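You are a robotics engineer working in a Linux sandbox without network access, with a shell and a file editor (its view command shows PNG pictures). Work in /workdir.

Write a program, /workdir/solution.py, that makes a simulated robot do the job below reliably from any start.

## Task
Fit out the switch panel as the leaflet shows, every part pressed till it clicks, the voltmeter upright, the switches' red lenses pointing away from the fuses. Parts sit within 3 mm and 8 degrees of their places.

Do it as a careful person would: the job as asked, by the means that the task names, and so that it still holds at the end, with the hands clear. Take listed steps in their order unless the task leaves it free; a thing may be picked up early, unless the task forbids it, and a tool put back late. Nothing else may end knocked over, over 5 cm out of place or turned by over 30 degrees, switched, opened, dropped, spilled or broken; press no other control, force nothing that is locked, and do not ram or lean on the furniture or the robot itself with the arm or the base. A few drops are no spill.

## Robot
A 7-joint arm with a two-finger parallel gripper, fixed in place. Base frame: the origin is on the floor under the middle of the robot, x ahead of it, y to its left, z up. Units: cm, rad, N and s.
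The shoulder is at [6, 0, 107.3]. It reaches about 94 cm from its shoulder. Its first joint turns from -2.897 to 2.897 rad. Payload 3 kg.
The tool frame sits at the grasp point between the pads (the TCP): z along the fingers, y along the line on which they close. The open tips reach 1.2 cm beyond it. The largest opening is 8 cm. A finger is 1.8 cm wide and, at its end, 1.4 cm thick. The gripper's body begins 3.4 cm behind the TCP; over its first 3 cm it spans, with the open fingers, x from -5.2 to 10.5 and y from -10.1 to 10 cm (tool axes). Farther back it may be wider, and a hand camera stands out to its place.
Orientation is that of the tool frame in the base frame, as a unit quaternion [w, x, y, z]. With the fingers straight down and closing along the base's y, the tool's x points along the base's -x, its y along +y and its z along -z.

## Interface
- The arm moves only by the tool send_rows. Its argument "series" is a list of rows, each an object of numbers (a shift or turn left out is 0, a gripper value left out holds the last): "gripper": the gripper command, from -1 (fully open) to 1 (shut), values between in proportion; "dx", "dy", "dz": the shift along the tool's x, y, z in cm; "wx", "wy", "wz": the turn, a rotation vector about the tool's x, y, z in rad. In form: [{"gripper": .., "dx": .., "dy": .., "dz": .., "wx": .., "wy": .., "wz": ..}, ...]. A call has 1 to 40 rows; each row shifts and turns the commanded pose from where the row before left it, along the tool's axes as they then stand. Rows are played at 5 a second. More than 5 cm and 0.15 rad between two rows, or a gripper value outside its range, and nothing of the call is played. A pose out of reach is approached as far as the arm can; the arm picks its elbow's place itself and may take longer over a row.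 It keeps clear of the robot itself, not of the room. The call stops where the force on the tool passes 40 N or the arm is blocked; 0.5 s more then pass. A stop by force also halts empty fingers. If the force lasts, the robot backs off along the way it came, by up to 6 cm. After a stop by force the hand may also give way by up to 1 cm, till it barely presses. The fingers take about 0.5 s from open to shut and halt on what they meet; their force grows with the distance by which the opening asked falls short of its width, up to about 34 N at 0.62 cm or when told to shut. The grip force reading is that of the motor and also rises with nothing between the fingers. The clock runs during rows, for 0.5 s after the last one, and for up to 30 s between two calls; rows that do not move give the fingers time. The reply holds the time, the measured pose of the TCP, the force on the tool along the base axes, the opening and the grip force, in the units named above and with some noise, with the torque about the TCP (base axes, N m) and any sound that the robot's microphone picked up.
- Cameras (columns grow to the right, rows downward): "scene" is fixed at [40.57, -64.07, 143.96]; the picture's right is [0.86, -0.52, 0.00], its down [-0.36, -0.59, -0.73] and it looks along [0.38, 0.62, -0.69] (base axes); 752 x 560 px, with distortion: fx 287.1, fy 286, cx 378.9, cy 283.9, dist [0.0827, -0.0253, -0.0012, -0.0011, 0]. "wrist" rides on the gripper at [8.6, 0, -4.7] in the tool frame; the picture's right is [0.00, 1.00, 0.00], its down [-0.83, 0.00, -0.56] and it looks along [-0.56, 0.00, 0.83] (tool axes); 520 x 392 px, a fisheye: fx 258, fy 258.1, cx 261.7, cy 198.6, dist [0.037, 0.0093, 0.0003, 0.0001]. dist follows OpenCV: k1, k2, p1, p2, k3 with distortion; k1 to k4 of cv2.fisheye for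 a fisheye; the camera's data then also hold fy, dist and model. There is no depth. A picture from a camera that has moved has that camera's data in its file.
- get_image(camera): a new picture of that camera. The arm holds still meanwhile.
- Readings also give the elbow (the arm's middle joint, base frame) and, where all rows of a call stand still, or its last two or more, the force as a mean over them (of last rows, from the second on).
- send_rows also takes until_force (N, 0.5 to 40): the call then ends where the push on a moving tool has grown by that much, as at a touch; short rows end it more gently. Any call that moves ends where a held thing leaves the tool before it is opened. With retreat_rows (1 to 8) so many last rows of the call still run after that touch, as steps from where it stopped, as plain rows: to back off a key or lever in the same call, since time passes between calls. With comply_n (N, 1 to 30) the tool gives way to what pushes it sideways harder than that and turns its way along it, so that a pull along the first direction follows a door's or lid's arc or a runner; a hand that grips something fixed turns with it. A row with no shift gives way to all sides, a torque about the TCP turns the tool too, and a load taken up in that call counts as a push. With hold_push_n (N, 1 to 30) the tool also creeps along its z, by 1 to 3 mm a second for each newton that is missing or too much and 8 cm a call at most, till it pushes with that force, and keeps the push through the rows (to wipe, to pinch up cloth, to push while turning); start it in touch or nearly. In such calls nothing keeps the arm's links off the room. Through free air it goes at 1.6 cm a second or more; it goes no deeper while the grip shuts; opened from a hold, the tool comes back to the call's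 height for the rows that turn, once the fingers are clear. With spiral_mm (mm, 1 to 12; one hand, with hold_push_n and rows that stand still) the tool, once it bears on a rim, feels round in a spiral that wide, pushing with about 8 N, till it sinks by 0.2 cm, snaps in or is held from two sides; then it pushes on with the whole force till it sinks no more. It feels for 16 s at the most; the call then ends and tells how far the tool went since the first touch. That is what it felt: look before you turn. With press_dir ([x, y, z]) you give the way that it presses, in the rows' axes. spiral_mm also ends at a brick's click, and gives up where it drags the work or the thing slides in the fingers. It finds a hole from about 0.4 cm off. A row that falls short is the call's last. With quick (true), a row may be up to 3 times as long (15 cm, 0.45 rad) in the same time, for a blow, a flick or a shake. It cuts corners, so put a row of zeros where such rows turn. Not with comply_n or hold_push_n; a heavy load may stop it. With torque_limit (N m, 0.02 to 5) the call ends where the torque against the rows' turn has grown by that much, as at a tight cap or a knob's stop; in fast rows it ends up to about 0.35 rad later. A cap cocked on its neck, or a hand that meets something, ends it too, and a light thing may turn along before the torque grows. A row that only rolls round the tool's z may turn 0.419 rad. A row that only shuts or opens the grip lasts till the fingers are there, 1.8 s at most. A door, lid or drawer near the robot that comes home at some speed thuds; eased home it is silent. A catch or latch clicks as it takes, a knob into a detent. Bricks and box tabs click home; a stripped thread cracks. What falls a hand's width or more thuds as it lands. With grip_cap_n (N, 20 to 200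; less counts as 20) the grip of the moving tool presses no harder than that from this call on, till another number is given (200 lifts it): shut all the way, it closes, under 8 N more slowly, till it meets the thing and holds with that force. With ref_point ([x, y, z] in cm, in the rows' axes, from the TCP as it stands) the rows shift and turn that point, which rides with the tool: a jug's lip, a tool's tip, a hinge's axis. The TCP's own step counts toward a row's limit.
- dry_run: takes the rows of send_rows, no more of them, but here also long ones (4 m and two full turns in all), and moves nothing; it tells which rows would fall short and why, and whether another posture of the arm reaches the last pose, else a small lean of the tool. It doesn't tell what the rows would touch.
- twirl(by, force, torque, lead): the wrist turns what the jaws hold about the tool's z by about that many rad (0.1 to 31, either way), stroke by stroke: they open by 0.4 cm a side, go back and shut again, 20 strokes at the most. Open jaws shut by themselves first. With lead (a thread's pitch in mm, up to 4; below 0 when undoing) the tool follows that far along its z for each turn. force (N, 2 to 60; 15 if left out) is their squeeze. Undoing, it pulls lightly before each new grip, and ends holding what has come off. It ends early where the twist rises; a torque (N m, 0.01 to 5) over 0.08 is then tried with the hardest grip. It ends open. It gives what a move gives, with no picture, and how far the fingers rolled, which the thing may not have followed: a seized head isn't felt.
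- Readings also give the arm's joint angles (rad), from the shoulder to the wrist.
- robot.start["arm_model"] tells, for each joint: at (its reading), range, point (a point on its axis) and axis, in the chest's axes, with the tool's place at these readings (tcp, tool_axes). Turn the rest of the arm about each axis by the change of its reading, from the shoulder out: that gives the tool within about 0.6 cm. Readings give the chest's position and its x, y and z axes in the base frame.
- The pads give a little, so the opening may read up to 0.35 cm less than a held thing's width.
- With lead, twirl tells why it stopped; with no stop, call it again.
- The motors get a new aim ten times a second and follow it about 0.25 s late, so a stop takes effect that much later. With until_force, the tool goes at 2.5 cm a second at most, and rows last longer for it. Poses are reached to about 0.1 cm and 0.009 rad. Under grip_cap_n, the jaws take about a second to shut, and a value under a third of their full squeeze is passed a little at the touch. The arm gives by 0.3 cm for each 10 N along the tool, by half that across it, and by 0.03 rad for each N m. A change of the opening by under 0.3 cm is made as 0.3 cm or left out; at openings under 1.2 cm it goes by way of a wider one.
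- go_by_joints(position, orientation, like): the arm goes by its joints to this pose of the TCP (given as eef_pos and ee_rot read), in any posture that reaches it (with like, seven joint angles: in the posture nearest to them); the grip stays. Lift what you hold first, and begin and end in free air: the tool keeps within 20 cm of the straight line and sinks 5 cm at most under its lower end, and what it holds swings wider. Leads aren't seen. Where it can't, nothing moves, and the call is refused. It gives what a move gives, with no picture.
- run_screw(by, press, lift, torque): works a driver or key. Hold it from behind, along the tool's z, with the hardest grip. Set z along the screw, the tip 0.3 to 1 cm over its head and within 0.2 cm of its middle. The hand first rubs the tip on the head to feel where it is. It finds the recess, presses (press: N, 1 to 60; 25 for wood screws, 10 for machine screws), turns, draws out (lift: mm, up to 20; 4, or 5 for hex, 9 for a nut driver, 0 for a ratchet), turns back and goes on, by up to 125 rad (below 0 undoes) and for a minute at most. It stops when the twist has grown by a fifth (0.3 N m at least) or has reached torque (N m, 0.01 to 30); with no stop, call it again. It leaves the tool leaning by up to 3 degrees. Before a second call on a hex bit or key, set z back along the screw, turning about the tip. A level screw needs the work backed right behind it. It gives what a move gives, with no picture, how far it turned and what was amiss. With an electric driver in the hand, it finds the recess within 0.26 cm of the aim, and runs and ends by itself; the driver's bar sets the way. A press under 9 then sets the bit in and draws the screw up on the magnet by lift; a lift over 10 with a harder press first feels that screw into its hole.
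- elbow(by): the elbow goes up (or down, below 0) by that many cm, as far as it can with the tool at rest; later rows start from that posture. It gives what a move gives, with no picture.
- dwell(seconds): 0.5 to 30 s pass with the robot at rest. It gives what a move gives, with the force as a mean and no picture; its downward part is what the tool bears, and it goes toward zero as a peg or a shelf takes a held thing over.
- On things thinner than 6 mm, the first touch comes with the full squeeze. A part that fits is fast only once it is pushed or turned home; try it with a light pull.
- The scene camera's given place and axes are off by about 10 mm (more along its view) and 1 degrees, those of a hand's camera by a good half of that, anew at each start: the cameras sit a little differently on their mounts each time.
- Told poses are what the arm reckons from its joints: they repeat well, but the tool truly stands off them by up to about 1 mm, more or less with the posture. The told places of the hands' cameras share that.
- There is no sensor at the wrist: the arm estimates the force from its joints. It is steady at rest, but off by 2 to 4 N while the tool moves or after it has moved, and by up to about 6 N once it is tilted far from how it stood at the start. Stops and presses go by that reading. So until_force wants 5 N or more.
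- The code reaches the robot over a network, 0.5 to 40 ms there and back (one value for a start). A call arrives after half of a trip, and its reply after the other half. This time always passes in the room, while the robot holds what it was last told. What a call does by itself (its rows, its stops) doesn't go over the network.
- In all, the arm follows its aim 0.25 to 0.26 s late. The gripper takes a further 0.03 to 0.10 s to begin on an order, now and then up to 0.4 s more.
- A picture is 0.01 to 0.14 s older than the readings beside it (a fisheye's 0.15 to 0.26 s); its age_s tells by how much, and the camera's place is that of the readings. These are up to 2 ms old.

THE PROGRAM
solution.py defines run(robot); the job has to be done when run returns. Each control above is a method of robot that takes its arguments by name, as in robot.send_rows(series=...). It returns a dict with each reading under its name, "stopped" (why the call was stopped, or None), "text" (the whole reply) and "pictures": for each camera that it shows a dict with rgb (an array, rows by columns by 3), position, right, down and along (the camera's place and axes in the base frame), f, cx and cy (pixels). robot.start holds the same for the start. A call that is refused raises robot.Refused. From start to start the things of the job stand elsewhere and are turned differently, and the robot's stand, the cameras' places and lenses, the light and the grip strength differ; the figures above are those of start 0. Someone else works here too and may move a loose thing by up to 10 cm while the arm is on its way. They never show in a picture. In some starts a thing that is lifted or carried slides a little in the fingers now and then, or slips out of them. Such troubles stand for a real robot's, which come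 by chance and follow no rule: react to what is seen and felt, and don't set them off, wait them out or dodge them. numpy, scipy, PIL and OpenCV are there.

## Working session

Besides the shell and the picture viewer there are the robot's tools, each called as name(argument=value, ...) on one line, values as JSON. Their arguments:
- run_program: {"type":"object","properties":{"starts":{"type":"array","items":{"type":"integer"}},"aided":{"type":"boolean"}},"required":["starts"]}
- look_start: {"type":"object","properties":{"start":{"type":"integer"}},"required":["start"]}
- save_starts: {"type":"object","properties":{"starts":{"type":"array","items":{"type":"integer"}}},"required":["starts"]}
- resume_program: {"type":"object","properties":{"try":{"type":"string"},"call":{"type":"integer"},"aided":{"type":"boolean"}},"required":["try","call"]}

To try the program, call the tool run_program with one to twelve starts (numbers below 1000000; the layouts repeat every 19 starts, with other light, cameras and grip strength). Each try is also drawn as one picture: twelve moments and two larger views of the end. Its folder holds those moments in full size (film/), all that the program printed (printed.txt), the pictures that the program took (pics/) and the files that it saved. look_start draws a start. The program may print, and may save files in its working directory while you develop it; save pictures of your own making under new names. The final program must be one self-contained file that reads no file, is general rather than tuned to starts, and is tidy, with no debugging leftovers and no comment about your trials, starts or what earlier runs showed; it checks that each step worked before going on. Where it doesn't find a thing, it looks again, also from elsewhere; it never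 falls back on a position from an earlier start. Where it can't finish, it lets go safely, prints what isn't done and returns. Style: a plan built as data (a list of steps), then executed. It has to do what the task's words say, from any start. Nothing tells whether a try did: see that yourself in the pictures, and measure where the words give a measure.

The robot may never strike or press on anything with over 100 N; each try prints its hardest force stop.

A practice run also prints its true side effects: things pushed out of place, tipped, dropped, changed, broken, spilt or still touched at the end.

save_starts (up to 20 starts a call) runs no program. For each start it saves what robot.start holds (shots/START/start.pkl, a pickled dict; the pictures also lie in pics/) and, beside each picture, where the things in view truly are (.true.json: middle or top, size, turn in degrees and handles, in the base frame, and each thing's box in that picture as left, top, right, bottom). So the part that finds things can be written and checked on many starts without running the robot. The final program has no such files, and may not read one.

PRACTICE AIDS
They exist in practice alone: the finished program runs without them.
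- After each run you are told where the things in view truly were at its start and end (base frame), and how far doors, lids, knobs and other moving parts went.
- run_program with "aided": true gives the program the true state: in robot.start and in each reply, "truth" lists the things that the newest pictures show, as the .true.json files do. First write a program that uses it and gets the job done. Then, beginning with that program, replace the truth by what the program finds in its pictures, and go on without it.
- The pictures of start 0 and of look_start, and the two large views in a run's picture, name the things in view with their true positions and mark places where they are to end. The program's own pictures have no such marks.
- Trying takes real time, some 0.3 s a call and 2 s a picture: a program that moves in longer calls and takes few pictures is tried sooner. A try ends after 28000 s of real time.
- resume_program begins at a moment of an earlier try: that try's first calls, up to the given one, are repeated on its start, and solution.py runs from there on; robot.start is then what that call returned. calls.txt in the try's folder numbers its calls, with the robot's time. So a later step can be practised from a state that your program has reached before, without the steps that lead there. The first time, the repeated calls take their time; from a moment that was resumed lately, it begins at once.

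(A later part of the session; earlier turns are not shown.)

```bash
cd /workdir; cat src/a_geometry.py src/b_models.py
```

```text
"""Fit out the switch panel as its leaflet shows.

Lengths are in cm, angles in rad, forces in N; a pose is a 4 x 4 matrix. Once the panel is found, all
work is done in the bench frame: its origin lies on the bench top under the middle of the fascia, x runs
to the right along the panel, y away from its front edge and z up.
"""
import functools
import itertools
import math
from dataclasses import dataclass, replace

import cv2
import numpy as np
from scipy.ndimage import gaussian_filter1d
from scipy.optimize import least_squares
from scipy.spatial.transform import Rotation

DEG = math.pi / 180
X, Y, Z = np.eye(3)


# ---------------------------------------------------------------- poses

def spin(axis, angle):
    """Rotation matrices about a coordinate axis (0, 1 or 2), for one angle or an array of them."""
    angle = np.asarray(angle, float)
    i, j = (axis + 1) % 3, (axis + 2) % 3
    out = np.zeros(angle.shape + (3, 3))
    out[..., axis, axis] = 1
    out[..., i, i] = out[..., j, j] = np.cos(angle)
    out[..., j, i] = np.sin(angle)
    out[..., i, j] = -np.sin(angle)
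    return out


def pose(position=(0, 0, 0), rotation=None):
    out = np.eye(4)
    out[:3, 3] = position
    if rotation is not None:
        out[:3, :3] = rotation
    return out


def flat_pose(x, y, z=0.0, yaw=0.0):
    return pose((x, y, z), spin(2, yaw))


def small_pose(six):
    return pose(six[:3], cv2.Rodrigues(np.array(six[3:6], float))[0])


def inverse(a):
    return pose(-a[:3, :3].T @ a[:3, 3], a[:3, :3].T)


def carry(a, points):
    return np.asarray(points, float) @ a[:3, :3].T + a[:3, 3]


def shifted(a, by):
    return pose(by) @ a


def turned_about(a, point, rotation):
    return pose(point, rotation) @ pose(-np.asarray(point)) @ a


def turn_between(a, b):
    """The rotation vector from pose a to pose b, in the axes of a."""
    return Rotation.from_matrix(a[:3, :3].T @ b[:3, :3]).as_rotvec()


def norm(v):
    return np.linalg.norm(v, axis=-1)


def unit(v):
    return v / (norm(v)[..., None] + 1e-12)


def heading(v):
    return math.atan2(v[1], v[0])


def wrap(angle, period=2 * math.pi):
    return (angle + period / 2) % period - period / 2


def tool_axes(yaw, lean=0.0):
    """Fingers down and closing across the heading yaw, leaning toward it; the camera trails behind."""
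    return spin(2, yaw) @ spin(1, math.pi - lean)


def yaw_and_lean(tool):
    yaw = heading(tool[:3, 1]) - math.pi / 2
    return yaw, math.atan2(tool[:2, 2] @ (math.cos(yaw), math.sin(yaw)), -tool[2, 2])


# ---------------------------------------------------------------- shapes

# How each paint looks against the bench top around it: the logarithms of its brightness and of its red and
# blue over its green, then how much each of them varies.
LOOKS = {
    "bench": (-0.05, 0.00, 0.00, 0.22, 0.035, 0.035),
    "hand": (0.00, 0.00, 0.00, 1.00, 0.200, 0.200),
    "wood": (0.25, 0.27, -0.37, 0.35, 0.080, 0.170),
    "navy": (-0.95, 0.04, 0.33, 0.35, 0.130, 0.180),
    "grey": (0.08, 0.09, 0.00, 0.28, 0.040, 0.035),
    "shaded": (-0.45, 0.06, -0.01, 0.38, 0.050, 0.070),
    "black": (-1.30, 0.15, -0.05, 0.40, 0.130, 0.150),
    "white": (0.52, 0.14, -0.05, 0.25, 0.045, 0.040),
    "yellow": (0.33, 0.32, -1.85, 0.28, 0.070, 0.450),
    "green": (-0.22, -1.22, -0.73, 0.27, 0.320, 0.160),
    "orange": (0.12, 0.59, -1.45, 0.22, 0.070, 0.350),
    "red": (-0.43, 1.45, -0.25, 0.25, 0.450, 0.200),
    "blue": (-0.33, -0.87, 0.60, 0.22, 0.270, 0.090),
    "metal": (0.00, 0.10, -0.06, 0.30, 0.080, 0.080),
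    "display": (0.33, 0.01, -0.18, 0.20, 0.040, 0.040),
    "port": (-0.45, -0.15, 0.27, 0.40, 0.220, 0.180),
    "clear": (0.05, 0.01, 0.00, 0.10, 0.030, 0.030),
}
MEAN_LOOK, LOOK_SPREAD = np.hsplit(np.float32(list(LOOKS.values())), 2)
PAINT = {name: number for number, name in enumerate(LOOKS)}


def prism(outline, low, high, paint, axis=2):
    """A convex outline drawn out along a coordinate axis: (one ring of corners, the other, paint)."""
    rings = [np.roll(np.c_[outline, np.full(len(outline), end)], axis + 1, axis=1) for end in (low, high)]
    return rings[0], rings[1], paint


def box(width, depth, low, high, paint, x=0.0, y=0.0):
    corners = np.array([(-1, -1), (1, -1), (1, 1), (-1, 1)]) * (width / 2, depth / 2) + (x, y)
    return prism(corners, low, high, paint)


def drum(diameter, low, high, paint, x=0.0, y=0.0):
    angles = np.arange(24) * math.pi / 12
    return prism(np.c_[np.cos(angles), np.sin(angles)] * diameter / 2 + (x, y), low, high, paint)


def moved(solid, by):
    return carry(by, solid[0]), carry(by, solid[1]), solid[2]


class Shape:
    """A union of painted convex prisms, with points along their edges for matching to a picture."""

    def __init__(self, *solids, spacing=0.3):
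        self.solids = solids
        self.paints = np.array([PAINT[paint] for _, _, paint in solids])
        self.corners = np.concatenate([np.r_[low, high] for low, high, _ in solids])
        self.low, self.high = self.corners.min(0), self.corners.max(0)
        self.middle = (self.low + self.high) / 2
        self.radius = norm(self.corners - self.middle).max()
        normals, offsets, points, tangents = [], [], [], []
        for low, high, _ in solids:
            along = unit(high[0] - low[0])
            faces = np.r_[unit(np.cross(np.roll(low, -1, 0) - low, along)), [along, along]]
            anchors = np.r_[low, [low[0], high[0]]]
            faces *= np.sign(((anchors - np.r_[low, high].mean(0)) * faces).sum(1))[:, None]
            normals.append(faces)
            offsets.append((faces * anchors).sum(1))
            ends = [(high, np.roll(high, -1, 0))]
            if norm(high[0] - low[0]) > 0.05:
                ends += [(low, np.roll(low, -1, 0)), (low, high)]
            for a, b in (edge for pair in ends for edge in zip(*pair)):
                count = max(1, int(norm(b - a) / spacing) - 1)
                points.append(a + np.outer(np.arange(1, count + 1) / (count + 1), b - a))
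                tangents.append(np.tile(unit(b - a), (count, 1)))
        self.first_face = np.cumsum([0] + [len(n) for n in normals[:-1]])
        self.normals, self.offsets = np.concatenate(normals), np.concatenate(offsets)
        self.points, self.tangents = np.concatenate(points), np.concatenate(tangents)

    def cast(self, eye, rays):
        """Depth and paint of what each ray meets first; the depth is infinite where it meets nothing."""
        slope = (self.normals @ rays.T).astype(np.float32)
        slope[slope == 0] = 1e-9
        depth = (self.offsets - self.normals @ eye).astype(np.float32)[:, None] / slope
        enter = np.maximum.reduceat(np.where(slope < 0, depth, -np.inf), self.first_face)
        leave = np.minimum.reduceat(np.where(slope > 0, depth, np.inf), self.first_face)
        enter[(enter > leave) | (enter < 0)] = np.inf
        return enter.min(0), self.paints[enter.argmin(0)]

    def gap(self, points):
        """How far each point lies outside the shape at least; negative inside."""
        outside = self.normals @ points.T - self.offsets[:, None]
        return np.maximum.reduceat(outside, self.first_face).min(0)


def first_hit(things, eye, rays):
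    """Depth and paint of what each ray meets first among (shape, pose) pairs, else of the bench."""
    size, rays = rays.shape[:-1], rays.reshape(-1, 3)
    depth, paint = np.full(len(rays), np.inf), np.full(len(rays), PAINT["bench"])
    for shape, at in things:
        near = np.flatnonzero(norm(np.cross(rays, carry(at, shape.middle) - eye)) < shape.radius)
        if len(near):
            hit, colour = shape.cast(carry(inverse(at), eye), rays[near] @ at[:3, :3])
            first = hit < depth[near]
            depth[near[first]], paint[near[first]] = hit[first], colour[first]
    return depth.reshape(size), paint.reshape(size)


# ---------------------------------------------------------------- the kit

BENCH_HEIGHT = 74.0
FASCIA = (21.0, 11.5)
FASCIA_TOP, BLOCK_TOP = 4.3, 5.1
BLOCK = (3.2, -3.4, 11.2, 2.2)
COLUMNS = (-0.8, 3.2, 7.2)
METER_HOLE, CHARGER_HOLE, ROCKER_ROW = (-6.4, 2.7), (-6.4, -2.5), 2.4

CRADLE = Shape(box(23.5, 14.0, 0, 4.05, "wood"), box(26.8, 15.0, 0, 0.3, "wood"),
               box(*FASCIA, 4.05, FASCIA_TOP - 0.002, "wood"))
FACE = Shape(box(FASCIA[0] + 0.08, FASCIA[1] + 0.08, FASCIA_TOP - 0.002, FASCIA_TOP - 0.001, "navy"),
             box(4.58, 2.7, FASCIA_TOP - 0.001, FASCIA_TOP, "wood", *METER_HOLE),
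             drum(2.92, FASCIA_TOP - 0.001, FASCIA_TOP, "wood", *CHARGER_HOLE),
             *(box(2.19, 3.8, FASCIA_TOP - 0.001, FASCIA_TOP, "wood", x, ROCKER_ROW) for x in COLUMNS),
             box(*BLOCK[2:], FASCIA_TOP, BLOCK_TOP, "grey", *BLOCK[:2]), spacing=0.45)
LEAFLET = Shape(prism([(0, 0), (15, 26.5), (19.5, 0)], -21, 21, "white", axis=0), spacing=2.0)
RACK = Shape(box(14.0, 3.1, 0, 1.2, "wood", -8.6, -13.5))

# Space that the hand keeps out of: the neighbouring work places, the extraction pipe and the wall.
KEEP_OUT = (box(16, 4.8, 0, 3.2, "hand", -41, -11), box(2.4, 6.6, 0, 10.2, "hand", -35.5, -13.3),
            drum(3.8, 0, 5.3, "hand", -42), box(16, 18, 0, 6, "hand", -54, 2), prism([(12, 0), (27, 26.5), (32, 0)], -82, -39, "hand", axis=0),
            box(6, 15, 0, 2.5, "hand", 41.5, 3), box(20, 21, 0, 10.5, "hand", 53, 3), box(20, 24, 0, 27, "hand", 62, 27),
            box(19, 24, 20, 70, "hand", 32.5, 30), box(80, 2, 0, 40, "hand", 0, 41))


@dataclass(eq=False)
class Grip:
    """Two opposite faces of a part that the pads can take."""
    across: np.ndarray
    width: float
    centre: np.ndarray      # where the tool's centre is best put
    flaw: float = 0.0
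    rough: bool = False     # the part may turn as the fingers close


def round_grips(width, height, flaw=0.0):
    return [Grip(spin(2, angle * DEG) @ X, width, height * Z, flaw) for angle in range(0, 180, 15)]


@dataclass(eq=False)
class Part:
    """A part of the kit. Its frame has the origin under its middle, and z up when it is fitted."""
    name: str
    shape: Shape
    paint: str              # what tells it from the other parts
    seat: np.ndarray        # its pose in the panel
    entry: float            # how far above its seat it meets the rim that guides it
    grips: list
    press: tuple            # to press it home: the fingers' opening, the hand's heading, the fingertips' height
    rests: tuple            # the ways it can lie, as (axis, degrees) from upright; the usual ones first
    usual: int = 1
    symmetry: int = 1       # how many turns about z look and fit alike
    slant: float = 0.0      # how far the hand may lean while it fits the part
    short: float = 0.0      # how far above its seat the hand has to let go of it
    pose: np.ndarray = None
    clicked: bool = False

    def touching(self, rotation, x, y, floor=0.0):
        """Its pose when it touches a floor, turned that way and with its middle over x, y."""
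        middle, lowest = rotation @ self.shape.middle, (self.shape.corners @ rotation[2]).min()
        return pose((x - middle[0], y - middle[1], floor - lowest), rotation)

    def resting(self, rest, x=0.0, y=0.0, yaw=0.0, floor=0.0):
        return self.touching(spin(2, yaw) @ spin(rest[0], rest[1] * DEG), x, y, floor)

    def alike(self, at):
        return [at @ flat_pose(0, 0, 0, 2 * math.pi * turn / self.symmetry) for turn in range(self.symmetry)]

    def lowest(self, at):
        return carry(at, self.shape.corners)[:, 2].min()

    @property
    def middle(self):
        return carry(self.pose, self.shape.middle)


UPRIGHT, UPSIDE_DOWN = (0, 0), (0, 180)


def voltmeter():
    shape = Shape(box(4.48, 2.58, 0, 2.0, "black"), box(4.88, 2.96, 2.0, 2.78, "black"),
                  box(4.0, 1.9, 2.78, 2.79, "display", y=0.21), box(0.28, 0.28, 2.78, 2.79, "red", 1.82, -1.1))
    return Part("voltmeter", shape, "display", flat_pose(*METER_HOLE, FASCIA_TOP - 2.0), entry=2.0,
                grips=[Grip(X, 4.88, 2.4 * Z), Grip(Y, 2.96, 2.4 * Z, 0.3), Grip(Z, 2.78, 1.4 * Z, 0.5)], press=(4.0, 90 * DEG, 2.78),
                rests=(UPRIGHT, (0, 82.4), (0, -82.4), (1, 83), (1, -83), UPSIDE_DOWN))


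def charger():
    shape = Shape(drum(2.86, 0, 2.45, "shaded"), drum(3.68, 2.45, 3.41, "grey"),
                  *(box(1.38, 0.62, 3.41, 3.42, "port", y=y) for y in (-0.5, 0.5)))
    return Part("charger", shape, "port", flat_pose(*CHARGER_HOLE, FASCIA_TOP - 2.5), entry=2.5,
                grips=round_grips(3.68, 2.9) + [Grip(Z, 3.41, 1.7 * Z, 0.5)], press=(1.6, 90 * DEG, 3.41),
                rests=(UPRIGHT, (0, 79.8), (1, 79.8), UPSIDE_DOWN), symmetry=2)


def rocker(colour, column):
    shape = Shape(box(2.08, 3.68, 0.04, 2.45, "black"), box(2.36, 4.34, 2.45, 3.22, colour),
                  prism([(-1.78, 3.22), (1.78, 3.22), (1.78, 3.75), (-1.78, 3.48)], -0.9, 0.9, colour, axis=0),
                  prism([(0, 3.22), (1.78, 3.22), (1.78, 3.98), (0, 3.59)], -0.9, 0.9, colour, axis=0),
                  prism([(0.95, 3.7), (1.55, 3.7), (1.55, 3.96), (0.95, 3.83)], -0.55, 0.55, "red", axis=0))
    return Part(f"{colour} switch", shape, colour, flat_pose(COLUMNS[column], ROCKER_ROW, FASCIA_TOP - 2.4), entry=2.4,
                grips=[Grip(Y, 4.34, 2.7 * Z), Grip(X, 2.36, 2.7 * Z, 1.0), Grip(Z, 3.7, 1.9 * Z, 1.0)], press=(3.8, 0, 3.22),
                rests=((1, 85.1), (1, -85.1), UPRIGHT, (0, 80.3), (0, -80.3), (0, 171)), usual=3)


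def fuse(colour, column):
    shape = Shape(box(1.8, 0.46, 0.66, 1.7, colour), box(1.88, 0.54, 1.7, 1.92, colour),
                  *(box(0.53, 0.07, 0, 0.66, "metal", x) for x in (-0.46, 0.46)), spacing=0.2)
    return Part(f"{colour} fuse", shape, colour, flat_pose(COLUMNS[column], BLOCK[1], BLOCK_TOP - 0.68), entry=0.68,
                grips=[Grip(X, 1.82, 1.85 * Z), Grip(Y, 0.5, 1.3 * Z), Grip(Z, 1.92, 0.96 * Z, 0.7, rough=True)], press=(2.2, 0, 1.0),
                rests=((0, 87.3), (1, 87.3), UPSIDE_DOWN), symmetry=2, slant=43 * DEG, short=0.4)


def dust_cap():
    shape = Shape(drum(4.42, 0, 1.1, "black"), drum(2.1, 1.1, 2.1, "black"))
    return Part("dust cap", shape, "black", flat_pose(*CHARGER_HOLE, FASCIA_TOP + 0.08), entry=0.85,
                grips=round_grips(2.1, 2.55) + round_grips(4.42, 0.55, 1.0), press=(0.0, 90 * DEG, 2.1),
                rests=(UPRIGHT, UPSIDE_DOWN, (0, 143.5)), symmetry=24)


def cover():
    return Part("fuse cover", Shape(box(11.7, 2.72, 0, 2.48, "clear")), "clear", flat_pose(*BLOCK[:2], FASCIA_TOP),
                entry=0.8, grips=[Grip(Y, 2.72, 2.3 * Z)], press=(0.0, 90 * DEG, 2.48), rests=(UPRIGHT,), symmetry=2)


# ---------------------------------------------------------------- the hand

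FINGERTIP = 1.2


@functools.cache
def finger_shape(opening):
    outlines = ([(0, 1.2), (1.4, 1.2), (1.4, -0.6), (0, -0.6)], [(0.2, -0.6), (1.4, -0.6), (3.0, -3.4), (0.2, -3.4)])
    return Shape(*(prism((np.array(outline) + (opening / 2, 0)) * (side, 1), -half, half, "hand", axis=0)
                   for outline, half in zip(outlines, (0.9, 1.05)) for side in (-1, 1)), spacing=0.6)


HAND_BODY = Shape(prism([(-3.4, -2), (-3.4, 2), (-6, 3.2), (-10, 3.2), (-10, -3.2), (-6, -3.2)], -10.2, 10.2, "hand", 1),
                  prism([(-4.5, -5.2), (-4.5, 0), (-10, 0), (-10, -5.2)], -4, 4, "hand", 1),
                  prism([(-4.5, 7), (-4.5, 8.9), (-6, 10.5), (-9, 10.5), (-12, 3), (-7, 3)], -2.2, 2.2, "hand", 1),
                  drum(10.5, -30, -10, "hand"), spacing=1.5)
```

```bash
cd /workdir; cat src/e_arm.py
```

```text
# ---------------------------------------------------------------- the arm

SHOULDER = np.array([6.0, 0.0, 107.3])
UPPER_ARM, FOREARM, WRIST = np.array([(8.25, 0, 31.6), (-8.25, 0, 38.4), (-8.8, 0, 20.7)])
JOINT_LOW = np.array([-2.86, -1.72, -2.86, 0.55, -2.86, -0.57, -3.64])
JOINT_HIGH = np.array([2.86, 1.72, 2.86, 3.03, 2.86, 3.12, 2.07])
LINK_RADIUS = 7.0
HUB = (0.0, -5.0)


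class Setback(Exception):
    """Something didn't go as planned; a fresh look and another try may mend it."""


@dataclass
class Posture:
    joints: np.ndarray
    spare: float
    links: np.ndarray


def winding(joints):
    """How far the wrist is wound about the tool's axis."""
    return joints[..., 6] + joints[..., 4] * np.cos(joints[..., 5])


def posture_for(tool):
    """The elbow-up posture that reaches a tool pose of the base frame with most to spare, or None."""
    roll = np.linspace(JOINT_LOW[6], JOINT_HIGH[6], 160)
    last = tool[:3, :3] @ spin(2, -roll)
    wrist = tool[:3, 3] - SHOULDER - last @ WRIST
    upper, fore = norm(UPPER_ARM), norm(FOREARM)
    with np.errstate(invalid="ignore"):
        bend = np.arccos((norm(wrist) ** 2 - upper ** 2 - fore ** 2) / (2 * upper * fore))
        bend += math.asin(UPPER_ARM[0] / upper) - math.asin(FOREARM[0] / fore)
        from_elbow = UPPER_ARM @ spin(1, bend) + FOREARM
        from_hand = np.einsum("nji,nj->ni", last, wrist)
        pitch = np.arccos(from_elbow[:, 2] / norm(from_hand[:, ::2])) * [[1], [-1]]
        pitch = wrap(pitch - np.arctan2(from_hand[:, 0], from_hand[:, 2]) - 1.3) + 1.3
        from_wrist = np.einsum("snij,nj->sni", spin(1, pitch), from_hand)
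        twist = wrap(np.arctan2(from_elbow[:, 1], from_elbow[:, 0]) - np.arctan2(from_wrist[..., 1], from_wrist[..., 0]))
        first = last @ spin(1, -pitch) @ spin(2, -twist) @ spin(1, -bend)
        way = np.where(first[..., 2, 0] < 0, 1, -1)
        joints = np.stack(np.broadcast_arrays(
            np.arctan2(way * first[..., 1, 2], way * first[..., 0, 2]), way * np.arccos(first[..., 2, 2]),
            np.arctan2(way * first[..., 2, 1], -way * first[..., 2, 0]), bend, twist, pitch, roll), -1)
        elbow = first @ UPPER_ARM
        out_of_line = unit(elbow - (elbow * unit(wrist)).sum(-1, keepdims=True) * unit(wrist))
        sway = np.arccos((out_of_line * unit(Z - unit(wrist)[:, 2:] * unit(wrist))).sum(-1).clip(-1, 1))
        spare = np.minimum(joints - JOINT_LOW, JOINT_HIGH - joints).min(-1)
        spare = np.minimum(spare, np.minimum(winding(joints) - JOINT_LOW[6], JOINT_HIGH[6] - winding(joints)) + 0.3)
        merit = np.where((spare > 0) & (sway < 0.7), np.minimum(spare, 0.5) - 0.4 * sway - 0.03 * abs(twist), -9)
    best = np.unravel_index(merit.argmax(), merit.shape)
    if merit[best] == -9:
        return None
    links = SHOULDER + np.linspace(elbow[best], wrist[best[1]], 5)
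    return Posture(joints[best], spare[best] - 0.4 * sway[best], links)


class Room:
    """What the hand has to keep clear of."""

    def __init__(self, solids):
        self.shape = Shape(*solids, spacing=0.7)
        self.points = np.r_[self.shape.points, self.shape.corners]

    def gap_to(self, shape, at):
        near = self.points[norm(self.points - carry(at, shape.middle)) < shape.radius + 2]
        gap = self.shape.gap(carry(at, np.r_[shape.points, shape.corners])).min()
        return min(gap, shape.gap(carry(inverse(at), near)).min()) if len(near) else gap

    def clearance(self, tool, opening):
        """The hand's distance from everything; its body counts as nearer than it is."""
        return min(self.gap_to(finger_shape(round(opening, 1)), tool), self.gap_to(HAND_BODY, tool) - 0.3)


def headroom(tool, floor=0.0):
    """How far the hand can sink till its fingers meet a floor or its body nears the bench."""
    return min(carry(tool, finger_shape(0).corners)[:, 2].min() - floor, carry(tool, HAND_BODY.corners)[:, 2].min() - 0.25)


def row(shift, turn):
    return dict(zip(("dx", "dy", "dz", "wx", "wy", "wz"), np.r_[shift, turn].tolist()))


def crossings(start, goal, turn):
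    """Ways from one pose to another that turn by this much, as lists of x, y, yaw and lean."""
    (yaw, lean), here, there = yaw_and_lean(start), start[:2, 3], goal[:2, 3]
    first, last = (*here, yaw, lean), (*there, yaw + turn, yaw_and_lean(goal)[1])
    upright = (*here, yaw, 0), (*there, yaw + turn, 0)
    ways = [(first, last), (first, *upright, last), (first, upright[0], (*HUB, yaw, 0), (*HUB, yaw + turn, 0), upright[1], last)]
    swings_wide = abs(turn) > 1 and abs(lean) + abs(last[3]) > 0.5
    for way in map(np.array, ways[1:] if swings_wide else ways):
        counts = np.maximum(norm(np.diff(way[:, :2], axis=0)) / 3.9, norm(np.diff(way[:, 2:], axis=0)) / 0.125)
        yield [*(step for a, b, count in zip(way, way[1:], counts)
                 for step in np.linspace(a, b, math.ceil(count - 0.1), endpoint=False)), way[-1]]


class Arm:
    """The robot, moved and read in the bench frame."""

    def __init__(self, robot):
        self.robot = robot
        self.frame, self.clicks, self.out_of_reach = np.eye(4), 0, []
        self.read(robot.start)

    def read(self, reply):
        w, x, y, z = reply["ee_rot"]
        self.measured = pose(reply["eef_pos"], Rotation.from_quat((x, y, z, w)).as_matrix())
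        self.opening, self.joints = reply["width"], np.array(reply["joint angles"])
        self.force = np.array(reply["contact_force"]) @ self.frame[:3, :3]
        self.stopped = reply["stopped"]
        self.clicks += any(sound in str(reply.get("heard")) for sound in ("snap", "click"))

    @property
    def tool(self):
        return inverse(self.frame) @ self.measured

    def spare(self, tool, room):
        """How far the joints stay from their limits at a pose; negative where the arm can't take it."""
        posture = posture_for(self.frame @ tool)
        if posture is None or any(norm((tool - other)[:3, 3]) < 7 and norm(turn_between(tool, other)) < 0.12
                                  for other in self.out_of_reach):
            return -1.0
        links = carry(inverse(self.frame), posture.links)
        return posture.spare if min(links[:, 2].min(), room.shape.gap(links).min()) > LINK_RADIUS else -1.0

    def follow(self, poses, pace=4.0, rest=0, **limits):
        """Go through the poses in straight lines; False where the robot stopped on the way."""
        rows, here = [], self.tool
        for there in poses:
            shift, turn = there[:3, 3] - here[:3, 3], turn_between(here, there)
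            count = math.ceil(max(norm(shift) / pace, norm(turn) / 0.14) - 1e-6)
            for done in range(count):
                axes = here[:3, :3] @ Rotation.from_rotvec(turn * done / count).as_matrix()
                rows.append(row(shift @ axes / count, turn / count))
            here = there
        rows += [{"dz": 0.0}] * rest
        for first in range(0, len(rows), 40):
            self.read(self.robot.send_rows(series=rows[first:first + 40], **limits))
            if self.stopped:
                return False
        return True

    def shift(self, by, **how):
        return self.follow([shifted(self.tool, by)], **how)

    def error(self, goal):
        """The distance to a pose, a turn counting as at 6 cm from the tool's centre."""
        return max(norm(goal[:3, 3] - self.tool[:3, 3]), 6 * norm(turn_between(self.tool, goal)))

    def settle(self, goal, within):
        for _ in range(4):
            if self.error(goal) < within or not self.follow([goal]):
                break
        if self.error(goal) > within + 0.3:
            raise Setback("the arm fell short of its goal")

    def reaches(self, path):
        """Whether the arm, from its present posture, can follow these poses."""
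        marks = [self.tool, *path[:-2:3], *path[-2:]]
        rows = [row((b - a)[:3, 3] @ a[:3, :3], turn_between(a, b)) for a, b in zip(marks, marks[1:])]
        return not self.robot.dry_run(series=rows).get("would fall short")

    def route(self, goal, room, load=None):
        """Poses up, across and down to the goal that keep the hand and its load (shape, pose in the hand) clear."""
        def free(tool):
            gaps = [room.clearance(tool, self.opening), headroom(tool)]
            if load:
                shape, at = load[0], tool @ load[1]
                gaps += [room.gap_to(shape, at) + 0.3, carry(at, shape.corners)[:, 2].min() + 0.3]
            return min(gaps) > 1.0

        here, posture = self.tool, posture_for(self.frame @ goal)
        bearings = [heading((self.frame @ end)[:3, 3] - SHOULDER) for end in (here, goal)]
        likely = wrap(bearings[1] - bearings[0]) - (winding(posture.joints) - winding(self.joints) if posture else 0)
        turn = likely + wrap(yaw_and_lean(goal)[0] - yaw_and_lean(here)[0] - likely)
        for way in itertools.chain(*(crossings(here, goal, by) for by in (turn, turn - math.copysign(2 * math.pi, turn)))):
            for height in max(here[2, 3], goal[2, 3]) + np.array([0, 1.5, 3, 4.5, 6, 8, 10, 13, 17]):
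                path = [pose((x, y, height), tool_axes(yaw, lean)) for x, y, yaw, lean in way]
                if all(map(free, path)):
                    if self.reaches([*path, goal]):
                        return [*path, goal]
                    break
        self.out_of_reach.append(goal)
        return None

    def travel(self, goal, room, load=None, within=0.3):
        """Go to a pose; False, without having moved, where no way leads there."""
        path = self.route(goal, room, load)
        if path is None:
            return False
        if not self.follow(path):
            raise Setback(f"the arm was stopped on its way ({self.stopped})")
        self.settle(goal, within)
        return True

    def lower(self, height, pace=0.3):
        """Sink to a height or till the hand bears on something; True where it does."""
        for attempt in range(5):
            before = self.tool[2, 3]
            if self.shift((height - before) * Z, pace=pace, until_force=6):
                return False
            if attempt and before - self.tool[2, 3] < 0.12:
                break
        return True

    def feel_in(self, force):
        """Sink, and let what the hand holds feel for its opening in a small spiral."""
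        self.read(self.robot.send_rows(series=[{"dz": 0.0}] * 3, hold_push_n=force, spiral_mm=6,
                                       press_dir=(-self.tool[2, :3]).tolist()))

    def push(self, force):
        """Press down step by step, till something clicks or with this force."""
        clicks = self.clicks
        for _ in range(14):
            if self.clicks > clicks or self.force[2] > force:
                break
            self.shift(-np.clip((force + 1 - self.force[2]) / 25, 0.1, 0.3) * Z, pace=0.3, rest=2)

    def ease_off(self):
        """Take the push off without pulling at what is held."""
        for _ in range(3):
            if self.force[2] > 5:
                self.shift((self.force[2] - 2) / 30 * Z, pace=0.4, rest=2)

    def set_fingers(self, opening):
        if abs(opening - self.opening) > 0.1:
            self.read(self.robot.send_rows(series=[{"gripper": float(np.clip(1 - opening / 4, -1, 1))}] * 3))

    def picture(self, camera):
        self.follow([], rest=2)
        return View(self.robot.get_image(camera=camera)["pictures"][camera])
```

```bash
cd /workdir; cat src/g_job.py
```

```text
# ---------------------------------------------------------------- the job

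WIDE_OPEN = 8.0
CAMERA_TILT = 55.8 * DEG
CALIBRATION_VIEWS = ((90, 45, 19), (0, 62, 20), (90, 90, 19), (180, 62, 20))
SURVEY_PLACES = ((-21, 10), (-21, -11), (0, -11), (21, -11), (21, 10), (0, 11))
ANY_LEAFLET = prism([(8.5, 0), (23.5, 26.5), (40, 0)], -40, 32, "white", axis=0)
ATTEMPTS = 6


def over_panel(place):
    return abs(place[0]) < FASCIA[0] / 2 + 1.5 and abs(place[1]) < FASCIA[1] / 2 + 1.5


class Job:
    """What the robot knows of the bench, and the steps of the work."""

    def __init__(self, robot, parts):
        self.arm, self.parts = Arm(robot), parts
        self.mount = inverse(self.arm.measured) @ View(robot.start["pictures"]["wrist"]).told
        self.offset, self.leaflet = np.eye(4), None
        self.held = None

    # what is known

    def things(self, without=None):
        known = [(part.shape, part.pose) for part in self.parts if part.pose is not None and part is not without]
        return PANEL + known + ([] if self.leaflet is None else [(LEAFLET, self.leaflet)])

    def room(self, without=None):
        solids = [moved(solid, at) for shape, at in self.things(without) if shape is not FACE for solid in shape.solids]
        return Room([*solids, FACE.solids[-1], *KEEP_OUT] + [ANY_LEAFLET] * (self.leaflet is None))

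    # looking

    def picture(self):
        view = self.arm.picture("wrist")
        view.pose = inverse(self.arm.frame) @ view.told @ self.offset
        view.hand = [(finger_shape(round(self.arm.opening, 1)), self.arm.tool)]
        return view

    def look_at(self, target, distance, yaw, elevation, part=None):
        """A picture of a place from about this heading and elevation, with a free line of sight to the part."""
        room, others = self.room(), self.things(part)
        marks = carry(part.pose, part.shape.corners * 0.8 + part.shape.middle * 0.2) if part else np.array([target]) + 5 * Z
        options = []
        for turn, slope, back in itertools.product(np.arange(-180, 180, 20) * DEG, np.arange(45, 96, 10) * DEG, (0, 5, 10)):
            axes = tool_axes(yaw + turn, CAMERA_TILT - slope)
            tool = pose(target - axes @ (self.mount[:3, 3] + (distance + back) * self.mount[:3, 2]), axes)
            eye = carry(tool, self.mount[:3, 3])
            hidden = (first_hit(others, eye, unit(marks - eye))[0] < norm(marks - eye) - 0.2).mean()
            options.append((abs(turn) + 1.5 * abs(slope - elevation) + back / 6 + 8 * hidden, tool))
        for _, tool in sorted(options, key=lambda option: option[0]):
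            if (headroom(tool) > 4.5 and room.clearance(tool, WIDE_OPEN) > 1.2 and self.arm.spare(tool, room) > 0.15
                    and self.arm.travel(tool, room)):
                self.arm.set_fingers(WIDE_OPEN)
                return self.picture()
        raise Setback("there is no free place to look from")

    def look_over(self, x, y, yaw=90 * DEG):
        return self.look_at(np.array([x, y, 0.0]), 28, yaw, 75 * DEG)

    def search_in(self, views, part, rests, floors=(0.0,)):
        """Set the part's pose from the best sighting in these pictures; False where they don't show it."""
        room, found = self.room(part), []

        def allowed(place):
            return abs(place[0]) < 44 and -22 < place[1] < 38 and room.shape.gap(place[None])[0] > -0.1

        for floor in floors:
            found += search(views, part, self.things(part), lambda place: allowed(place) and (floor == 0 or over_panel(place)),
                            rests, floor)
        if found:
            part.pose = max(found, key=lambda seen: seen.merit).pose
        return bool(found)

    def spot(self, view, part):
        """The part as the picture shows it near its known place."""
        usual = part.rests[:part.usual]
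        upward = [part.resting(rest)[2, :3] @ part.pose[2, :3] for rest in usual]
        return match(view, part, part.middle, 1.5, usual if max(upward) > 0.98 else part.rests, self.things(part),
                     max(part.lowest(part.pose), 0), [part.pose])

    def examine(self, part, view):
        """Update the part's pose from the picture, or from more of them where it is unclear; False where it is gone."""
        sightings, yaw = [self.spot(view, part)], yaw_and_lean(self.arm.tool)[0]
        for turn in (0, 70 * DEG):
            if not sightings[-1].sharp and (sightings[-1].credible or sightings[-1].exposed < 0.75 or not turn):
                sightings.append(self.spot(self.look_at(part.middle, 16, yaw + turn, 75 * DEG, part), part))
        seen = max(sightings, key=lambda seen: (seen.credible, seen.merit))
        if seen.credible:
            part.pose = min(part.alike(seen.pose), key=lambda at: norm(turn_between(at, part.pose)))
        return seen.credible

    def find(self, part, near=None):
        """Look for a part that isn't where it was thought to be: first near a place, then all over the bench."""
        places = [] if near is None else [(*near[:2], yaw) for yaw in (90, 30)]
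        places += [(x, y, yaw) for yaw in (90, 140, 40) for x, y in ((0, 0), *SURVEY_PLACES)]
        for x, y, yaw in places:
            part.pose = None
            if self.search_in([self.look_over(x, y, yaw * DEG)], part, part.rests, (0.0, FASCIA_TOP)):
                view = self.look_at(part.middle, 16, yaw * DEG, 70 * DEG, part)
                seen = match(view, part, part.middle, 2.0, part.rests, self.things(part), max(part.lowest(part.pose), 0))
                if seen.credible:
                    part.pose = seen.pose
                    return
        part.pose = None
        raise Setback(f"the {part.name} is nowhere to be seen")

    # the steps

    def locate_panel(self):
        arm = self.arm
        arm.frame = np.eye(4)
        for swing in (0, 0.4, -0.8):
            arm.follow([pose(rotation=spin(2, swing)) @ arm.tool])
            score, frame = find_panel(arm.picture("scene"), (-30, -95), (100, 95), BENCH_HEIGHT, 0.7, np.arange(0, 360, 6) * DEG)
            if score > 0.38:
                break
        else:
            raise Setback("the panel is nowhere to be seen")
        arm.frame = frame
        score, frame = find_panel(self.look_at(FASCIA_TOP * Z, 28, 90 * DEG, 75 * DEG), (-22, -20), (22, 20), 0, 0.25,
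                                  np.arange(-12, 13, 2) * DEG)
        if score < 0.45:
            raise Setback("the hand's camera doesn't show the panel")
        arm.frame = arm.frame @ frame

    def survey(self):
        views = [self.look_at(FASCIA_TOP * Z, distance, yaw * DEG, slope * DEG) for yaw, slope, distance in CALIBRATION_VIEWS]
        overviews = [self.look_over(x, y) for x, y in SURVEY_PLACES]
        frame, offset, share = calibrate(views, overviews, self.arm.frame)
        trace("frame", frame[:3, 3], share)
        if share < 0.45:
            raise Setback("the pictures of the panel don't agree")
        self.arm.frame, self.offset = frame, offset
        self.leaflet = find_leaflet(overviews)
        for part in sorted(self.parts, key=lambda part: part.paint == "clear"):
            self.search_in(overviews, part, part.rests[:part.usual])
        for part in self.parts:
            if part.pose is None:
                self.find(part)

    def fit(self, part):
        """Move the part on till it stands in its seat, and press it home."""
        for _ in range(8):
            if part.pose is part.seat:
                return self.press_home(part)
            if part.pose is None:
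                self.find(part, self.arm.tool[:3, 3])
            move = self.approach(part)
            if move.grip is None:
                self.slide(part, move)
            else:
                self.pick(part, move)
                self.bring(part, move)
                (self.insert if move.final else self.put_down)(part, move)
            if not move.sure:
                self.find(part, self.arm.tool[:3, 3])
        raise Setback(f"the {part.name} doesn't get any nearer to its seat")

    def inspect(self):
        """Draw the hand back and see that the parts show in their seats."""
        view = self.look_at(FASCIA_TOP * Z, 24, 90 * DEG, 75 * DEG)
        for part in self.parts:
            trace("inspect", part, refine(view, part, part.seat, self.things(part)))

    # moving a part

    def approach(self, part):
        """Plan the next move and hover over the part, till a last look finds it where the plan has it."""
        arm, stumped = self.arm, False
        for _ in range(10):
            planner = Planner(arm, self.room(part), part)
            move = planner.next_move()
            if move is None:
                if stumped:
                    break
                stumped = True
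                self.find(part, part.middle)
                continue
            grasp, room = part.pose @ move.hold, self.room()
            hovers = [shifted(grasp, rise * Z) for rise in (4.5, 6, 8, 10)]
            hover = next((tool for tool in hovers if headroom(tool) > 4.4 and room.clearance(tool, WIDE_OPEN) > 0.8), None)
            if hover is None:
                arm.out_of_reach.append(grasp)
            if hover is None or not arm.travel(hover, room):
                continue
            arm.set_fingers(WIDE_OPEN)
            if not self.examine(part, self.picture()):
                self.find(part, part.middle)
                continue
            now = part.pose @ move.hold
            if (norm(turn_between(grasp, now)) < 0.2 and norm((now - grasp)[:3, 3]) < 1 and planner.ease(now, move.opening) > 0
                    and arm.travel(shifted(now, (hover - grasp)[:3, 3]), self.room(), within=1.0)):
                arm.set_fingers(move.opening)
                if not arm.reaches([now]):
                    arm.out_of_reach.append(now)
                elif move.grip is None or arm.route(move.goal @ move.hold, planner.room, (part.shape, inverse(move.hold))):
                    return move
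        raise Setback(f"there is no way to take the {part.name}")

    def slide(self, part, move):
        arm, start = self.arm, part.pose @ move.hold
        if arm.lower(start[2, 3] - 0.5, pace=0.5) and arm.tool[2, 3] < start[2, 3] + 0.8:
            arm.shift((move.goal - part.pose)[:3, 3], pace=0.4, hold_push_n=5)
        arm.shift(4.5 * Z, pace=1.5)

    def pick(self, part, move):
        arm, grasp = self.arm, part.pose @ move.hold
        above = shifted(grasp, (carry(part.pose, part.shape.corners)[:, 2].max() + 0.4 - headroom(grasp)) * Z)
        if not arm.lower(above[2, 3], pace=0.5):
            arm.settle(above, 0.12)
            if not arm.lower(grasp[2, 3], pace=0.5):
                arm.settle(grasp, 0.12)
        if arm.tool[2, 3] > grasp[2, 3] + 0.25:
            raise Setback(f"the fingers met something over the {part.name}")
        arm.set_fingers(0)
        width = arm.opening
        if not max(0.25, move.grip.width - (2 if move.grip.rough else 0.35)) < width < move.grip.width + 0.35:
            arm.set_fingers(move.opening)
            raise Setback(f"the fingers closed to {width:.1f} cm on the {part.name}")
        move.hold = inverse(part.pose) @ arm.tool
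        move.hold[:3, 3] -= move.grip.across * (move.grip.across @ (move.hold[:3, 3] - move.grip.centre))
        self.held = part, move

    def bring(self, part, move):
        """Carry the part to over its goal."""
        hover = shifted(move.goal @ move.hold, (max(part.entry, 2.1) + 1.2 if move.final else 1.8) * Z)
        if not self.arm.travel(hover, self.room(part), (part.shape, inverse(move.hold))):
            raise Setback(f"there is no way to carry the {part.name}")
        if self.arm.opening < 0.25:
            raise Setback(f"the {part.name} slipped out")

    def check_hold(self, part, move):
        """Correct the hold where a picture shows that the part sits otherwise between the pads."""
        view, tool = self.picture(), self.arm.tool
        hold, share = find_hold(view, part, tool, move.hold, self.things(part))
        trace("hold", part, tool @ inverse(move.hold), tool @ inverse(hold), share, np.r_[(hold - move.hold)[:3, 3], turn_between(move.hold, hold)[1] / DEG])
        if part.paint != "clear" and share > 0.6 and (norm((hold - move.hold)[:3, 3]) > 0.25 or norm(turn_between(hold, move.hold)) > 5 * DEG):
            move.hold = hold

    def put_down(self, part, move):
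        self.arm.lower((move.goal @ move.hold)[2, 3] - 0.1)
        self.release(move)
        part.pose = move.goal

    def release(self, move):
        self.arm.ease_off()
        self.arm.set_fingers(max(self.arm.opening, move.grip.width) + PLAY)
        self.held = None
        self.arm.shift(4.5 * Z, pace=1.5)

    def insert(self, part, move):
        """Feel the held part into its seat and push it in as far as the fingers allow."""
        arm, clicks = self.arm, self.arm.clicks
        for aside in (0, 0.5, -0.5):
            self.check_hold(part, move)
            seated = move.goal @ flat_pose(0, 0, -part.short) @ move.hold
            arm.settle(shifted(seated, aside * np.cross(seated[:3, 1], Z) + (part.entry + 0.5) * Z), 0.12)
            arm.feel_in(10)
            trace("felt", aside, arm.tool[2, 3] - seated[2, 3], (arm.tool - seated)[:2, 3], arm.clicks - clicks)
            if arm.clicks == clicks and not part.short and arm.tool[2, 3] < seated[2, 3] + part.entry - 0.3:
                arm.push(30)
            trace("pushed", arm.tool[2, 3] - seated[2, 3], arm.clicks - clicks)
            if arm.clicks > clicks or arm.tool[2, 3] < seated[2, 3] + 0.5:
                break
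            arm.shift((seated[2, 3] + part.entry + 1.5 - arm.tool[2, 3]) * Z, pace=0.5)
        else:
            raise Setback(f"the {part.name} doesn't enter its seat")
        self.release(move)
        part.pose, part.clicked = part.seat, arm.clicks > clicks

    def press_home(self, part):
        """Press a part that stands in its seat till it clicks: with the fingertips, or in the grip if it would topple."""
        if part.clicked:
            return
        arm, room, clicks = self.arm, self.room(part), self.arm.clicks
        opening, yaw, height = part.press
        tools = [part.seat @ pose((height + FINGERTIP) * Z, tool_axes(yaw + turn)) for turn in (0, math.pi)]
        tools.sort(key=lambda tool: 0.05 * norm(turn_between(arm.tool, tool)) - min(arm.spare(tool, room), 0.3))
        tool = next((tool for tool in tools if arm.travel(shifted(tool, (part.entry + 2) * Z), self.room(), within=0.12)), None)
        if tool is None:
            raise Setback(f"there is no way to press the {part.name}")
        arm.set_fingers(opening)
        standing = arm.lower(tool[2, 3] + (part.short or -0.5), pace=0.25)
        if part.short:
            arm.set_fingers(0)
            standing = not standing and 0.25 < arm.opening < 0.8
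        trace("touch", standing, (arm.tool - tool)[:3, 3], arm.opening)
        if standing:
            arm.push(33)
        trace("pressed", (arm.tool - tool)[:3, 3], arm.clicks - clicks)
        arm.ease_off()
        arm.set_fingers(opening)
        arm.shift(4 * Z, pace=1.5)
        part.clicked = arm.clicks > clicks
        if not part.clicked:
            part.pose = part.seat if standing else None
            raise Setback(f"the {part.name} doesn't click" if standing else f"the {part.name} isn't in its seat")

    def recover(self):
        """After a setback: set down what the hand holds and lift the hand clear."""
        if not self.held:
            self.arm.shift(4 * Z)
            return
        part, move = self.held
        if self.arm.opening > 0.25:
            move.goal, move.final = part.pose, False
            self.bring(part, move)
            self.put_down(part, move)
        else:
            self.held, part.pose = None, None
            self.arm.shift(4 * Z)


def attempt(job, step, arguments):
    """Try a step till it works; False where it never does."""
    for _ in range(ATTEMPTS):
        try:
            step(job, *arguments)
            return True
        except Setback as setback:
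            print(f"Setback: {setback}.")
        for _ in range(3):
            try:
                job.recover()
                break
            except Setback as setback:
                print(f"Setback: {setback}.")
    return False


def run(robot):
    parts = [charger(), voltmeter(), rocker("white", 2), rocker("green", 1), rocker("yellow", 0),
             fuse("blue", 2), fuse("red", 1), fuse("orange", 0), dust_cap(), cover()]
    plan = [("find the panel", Job.locate_panel), ("find the parts", Job.survey),
            *((f"fit the {part.name}", Job.fit, part) for part in parts), ("inspect the panel", Job.inspect)]
    job = Job(robot, parts)
    for number, (_, step, *arguments) in enumerate(plan):
        if not attempt(job, step, arguments):
            print("Not done:", ", ".join(name for name, *_ in plan[number:]))
            return
    print("The panel is fitted out.")
```

```bash
cd /workdir; cat src/f_plan.py
```

```text
# ---------------------------------------------------------------- planning how to move a part

LEANS = np.array([0, 10, -10, 20, -20, 30, -30, 35, 40, -40, -45, -50, -55]) * DEG
PAD = level_grid((-0.85, -0.55), (0.85, 1.15), 0, 0.1).reshape(-1, 3)[:, (0, 2, 1)]
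PLAY = 0.9


@dataclass
class Move:
    """One pick and place, or one slide."""
    grip: Grip          # None for a slide under the fingertips
    hold: np.ndarray    # the tool's pose in the part's frame
    goal: np.ndarray    # the part's pose at the end
    final: bool         # whether the goal is the part's seat
    opening: float
    merit: float
    sure: bool = True   # whether the part will stay as the goal has it


class Planner:
    """Finds the next move of a part: into its seat, or else to a free place from which it gets there."""

    def __init__(self, arm, room, part):
        self.arm, self.room, self.part = arm, room, part
        self.own = Room(part.shape.solids)
        self.eases, self.seatings = {}, {}

    def ease(self, tool, opening):
        """How much room and reach the hand has at a pose, from 0 to 2; far below where it has too little."""
        key = tool.round(2).tobytes(), opening
        if key not in self.eases:
            gap = self.room.clearance(tool, opening)
            spare = self.arm.spare(tool, self.room) if gap > 0.12 else -1
            self.eases[key] = min(gap, 1) + 2.5 * min(spare, 0.4) if spare > 0.1 else -math.inf
        return self.eases[key]

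    def holds(self, grips, source, goal, final):
        """The ways to hold the part that keep the hand off the floor at both poses, with their merits."""
        part = self.part
        floors = part.lowest(source), FASCIA_TOP + 0.1 if final else part.lowest(goal)
        for grip in grips:
            across = source[:3, :3] @ grip.across
            if max(abs(across[2]), abs(goal[2, :3] @ grip.across)) > 0.2:
                continue
            faces = np.array([1, -1]) * (0 if grip.rough else grip.width / 2 - 0.15)
            for side, lean in itertools.product((-math.pi / 2, math.pi / 2), LEANS):
                hold = inverse(source) @ pose(carry(source, grip.centre), tool_axes(heading(across) + side, lean))
                last_lean = yaw_and_lean(goal @ hold)[1]
                if not -58 * DEG < last_lean < 46 * DEG or final and abs(last_lean) > part.slant + DEG:
                    continue
                for at, floor in zip((source, goal), floors):
                    hold = inverse(at) @ shifted(at @ hold, max(0.13 - headroom(at @ hold, floor), 0) * Z)
                for rise in (0, 0.5, 0.9):
                    raised = shifted(hold, rise * source[2, :3])
                    bite = min((part.shape.gap(carry(raised, PAD + face * Y)) < 0).sum() for face in faces) / 100
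                    if bite < (0.3 if rise else 0.08):
                        break
                    yield 2 * min(bite, 0.4) - grip.flaw - 1.5 * rise - lean ** 2 - last_lean ** 2, grip, raised

    def transfer(self, source, goals, final=False, grips=None):
        """The best move from one pose to any of the goals, or None."""
        best = None
        options = [(*hold, goal) for goal in goals for hold in self.holds(grips or self.part.grips, source, goal, final)]
        for merit, grip, hold, goal in sorted(options, key=lambda option: -option[0]):
            if best and merit + 4 < best.merit + 0.1:
                break
            ease, opening = max((self.ease(source @ hold, grip.width + play) - flaw, grip.width + play)
                                for play, flaw in ((1.4, 0), (PLAY, 0.3), (0.5, 1.0)))
            if (ease > -math.inf and self.own.clearance(hold, grip.width + PLAY) > 0.03
                    and self.room.clearance(source @ hold, grip.width * 0.6) > 0.1):
                merit += ease + self.ease(goal @ hold, grip.width + PLAY)
                if merit > (best.merit if best else -math.inf):
                    best = Move(grip, hold, goal, final, opening, merit)
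        return best

    def seating(self, source):
        part, key = self.part, source.tobytes()
        if key not in self.seatings:
            goals = part.alike(shifted(part.seat, part.short * Z))[::max(1, part.symmetry // 4)]
            self.seatings[key] = self.transfer(source, goals, True)
        return self.seatings[key]

    def free_places(self):
        """A few roomy places on the bench within easy reach, the best first."""
        grid = level_grid((-28, -16), (28, 16), 0.2, 1.0).reshape(-1, 3)
        free = self.room.shape.gap(grid) - self.part.shape.radius
        far = norm(grid - carry(inverse(self.arm.frame), SHOULDER))
        merit = free.clip(None, 6) - 0.08 * norm(grid - self.part.middle) - 0.2 * (abs(far - 64) - 6).clip(0)
        places = []
        for index in np.argsort(-merit):
            if len(places) < 6 and free[index] > 1 and all(norm(grid[index] - place) > 7 for place in places):
                places.append(grid[index])
        return places

    def staging(self, source, more):
        """The best move to a free place from which the part reaches its seat with so many more stops."""
        for place, rest in itertools.product(self.free_places[:2 if more else None], self.part.rests):
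            moves = []
            for yaw in np.arange(8) * math.pi / 4:
                goal = self.part.resting(rest, *place[:2], yaw)
                if more or self.seating(goal):
                    moves.append(self.transfer(source, [goal]))
            moves = [move for move in moves if move]
            if moves and not more:
                return max(moves, key=lambda move: move.merit + self.seating(move.goal).merit)
            for move in sorted(moves, key=lambda move: -move.merit)[:3]:
                if self.staging(move.goal, more - 1):
                    return move
        return None

    def toppling(self, source):
        """A move that lets go of the part while it is tilted, so that it falls toward the way that it usually lies."""
        part, options = self.part, []
        ups = np.array([at[2, :3] for rest in part.rests[:part.usual] for at in part.alike(part.resting(rest))])
        for grip, angle in itertools.product(part.grips, np.array([50, -50, 70, -70, 90, -90]) * DEG):
            tilted = source[:3, :3] @ Rotation.from_rotvec(angle * grip.across).as_matrix()
            nearness = (ups @ tilted[2]).max()
            if abs(source[2, :3] @ grip.across) < 0.2 and nearness > (ups @ source[2, :3]).max() + 0.4:
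                options.append((min(nearness, 0.7) - 0.1 * abs(angle), grip, tilted))
        for (_, grip, tilted), place in itertools.product(sorted(options, key=lambda option: -option[0]), self.free_places[:3]):
            goals = [part.touching(spin(2, yaw) @ tilted, *place[:2]) for yaw in np.arange(4) * math.pi / 2]
            if move := self.transfer(source, goals, grips=[grip]):
                return replace(move, sure=False)
        return None

    def freeing(self, source):
        """A move out of a tight place, with the fingers at any angle to the part and off its middle."""
        part, grips = self.part, []
        middle = carry(source, part.shape.middle)
        for angle, offset in itertools.product(np.arange(12) * math.pi / 12, np.array([0, 0.35, -0.35]) * part.shape.radius):
            axes = spin(2, angle)
            x, y, _ = ((carry(source, part.shape.points) - middle) @ axes).T
            lane = x[abs(y - offset) < 1.0]
            if len(lane) and np.ptp(lane) < 6.5:
                centre = carry(inverse(source), middle + axes @ ((lane.min() + lane.max()) / 2, offset, 0))
                flaw = np.ptp(lane) / 2 + 3 * abs(offset) / part.shape.radius
                grips.append(Grip(axes[:, 0] @ source[:3, :3], np.ptp(lane), centre, flaw, rough=True))
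        if not self.transfer(source, [source], grips=grips):
            return None
        for place in self.free_places:
            goals = [shifted(turned_about(source, middle, spin(2, turn)), (*(place - middle)[:2], -part.lowest(source)))
                     for turn in (0, math.pi / 2, -math.pi / 2)]
            if move := self.transfer(source, goals, grips=grips):
                return move
        return None

    def sliding(self, source):
        """A slide, with the shut fingertips on top of the part, to where there is room to take it."""
        part, middle = self.part, carry(source, self.part.shape.middle)
        touch = np.r_[middle[:2], carry(source, part.shape.corners)[:, 2].max() + FINGERTIP]
        tools = [pose(touch + offset, tool_axes(yaw)) for yaw in np.arange(24) * math.pi / 12
                 for offset in (0 * X, 0.6 * X, -0.6 * X, 0.6 * Y, -0.6 * Y)]
        tools = sorted(tools, key=lambda tool: 0.5 * norm(tool[:3, 3] - touch) - self.ease(tool, 0))[:8]
        tight = min(self.room.gap_to(part.shape, shifted(source, 0.35 * Z)), 0.2) - 0.1
        ways = [distance * spin(2, angle) @ X for distance in (4, 7, 10) for angle in np.arange(12) * math.pi / 6]
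        for way in sorted(ways, key=lambda way: 0.2 * norm(way) - min(self.room.shape.gap((middle + 0.7 * way)[None])[0], 6)):
            steps, goal = np.linspace(0, way, round(norm(way)) + 1), shifted(source, way)
            if goal[1, 3] > -17 and all(self.room.gap_to(part.shape, shifted(source, step + 0.35 * Z)) > tight for step in steps):
                tool = next((tool for tool in tools if all(self.ease(shifted(tool, step), 0) > 0 for step in steps)), None)
                if tool is not None and self.transfer(goal, [goal]):
                    return Move(None, inverse(source) @ tool, goal, False, 0.0, 0.0, sure=False)
        return None

    def next_move(self):
        source = self.part.pose
        if move := self.seating(source):
            return move
        if self.transfer(source, [source]):
            move = self.staging(source, 0) or self.staging(source, 1) or self.toppling(source)
        return move or self.freeing(source) or self.sliding(source)
```

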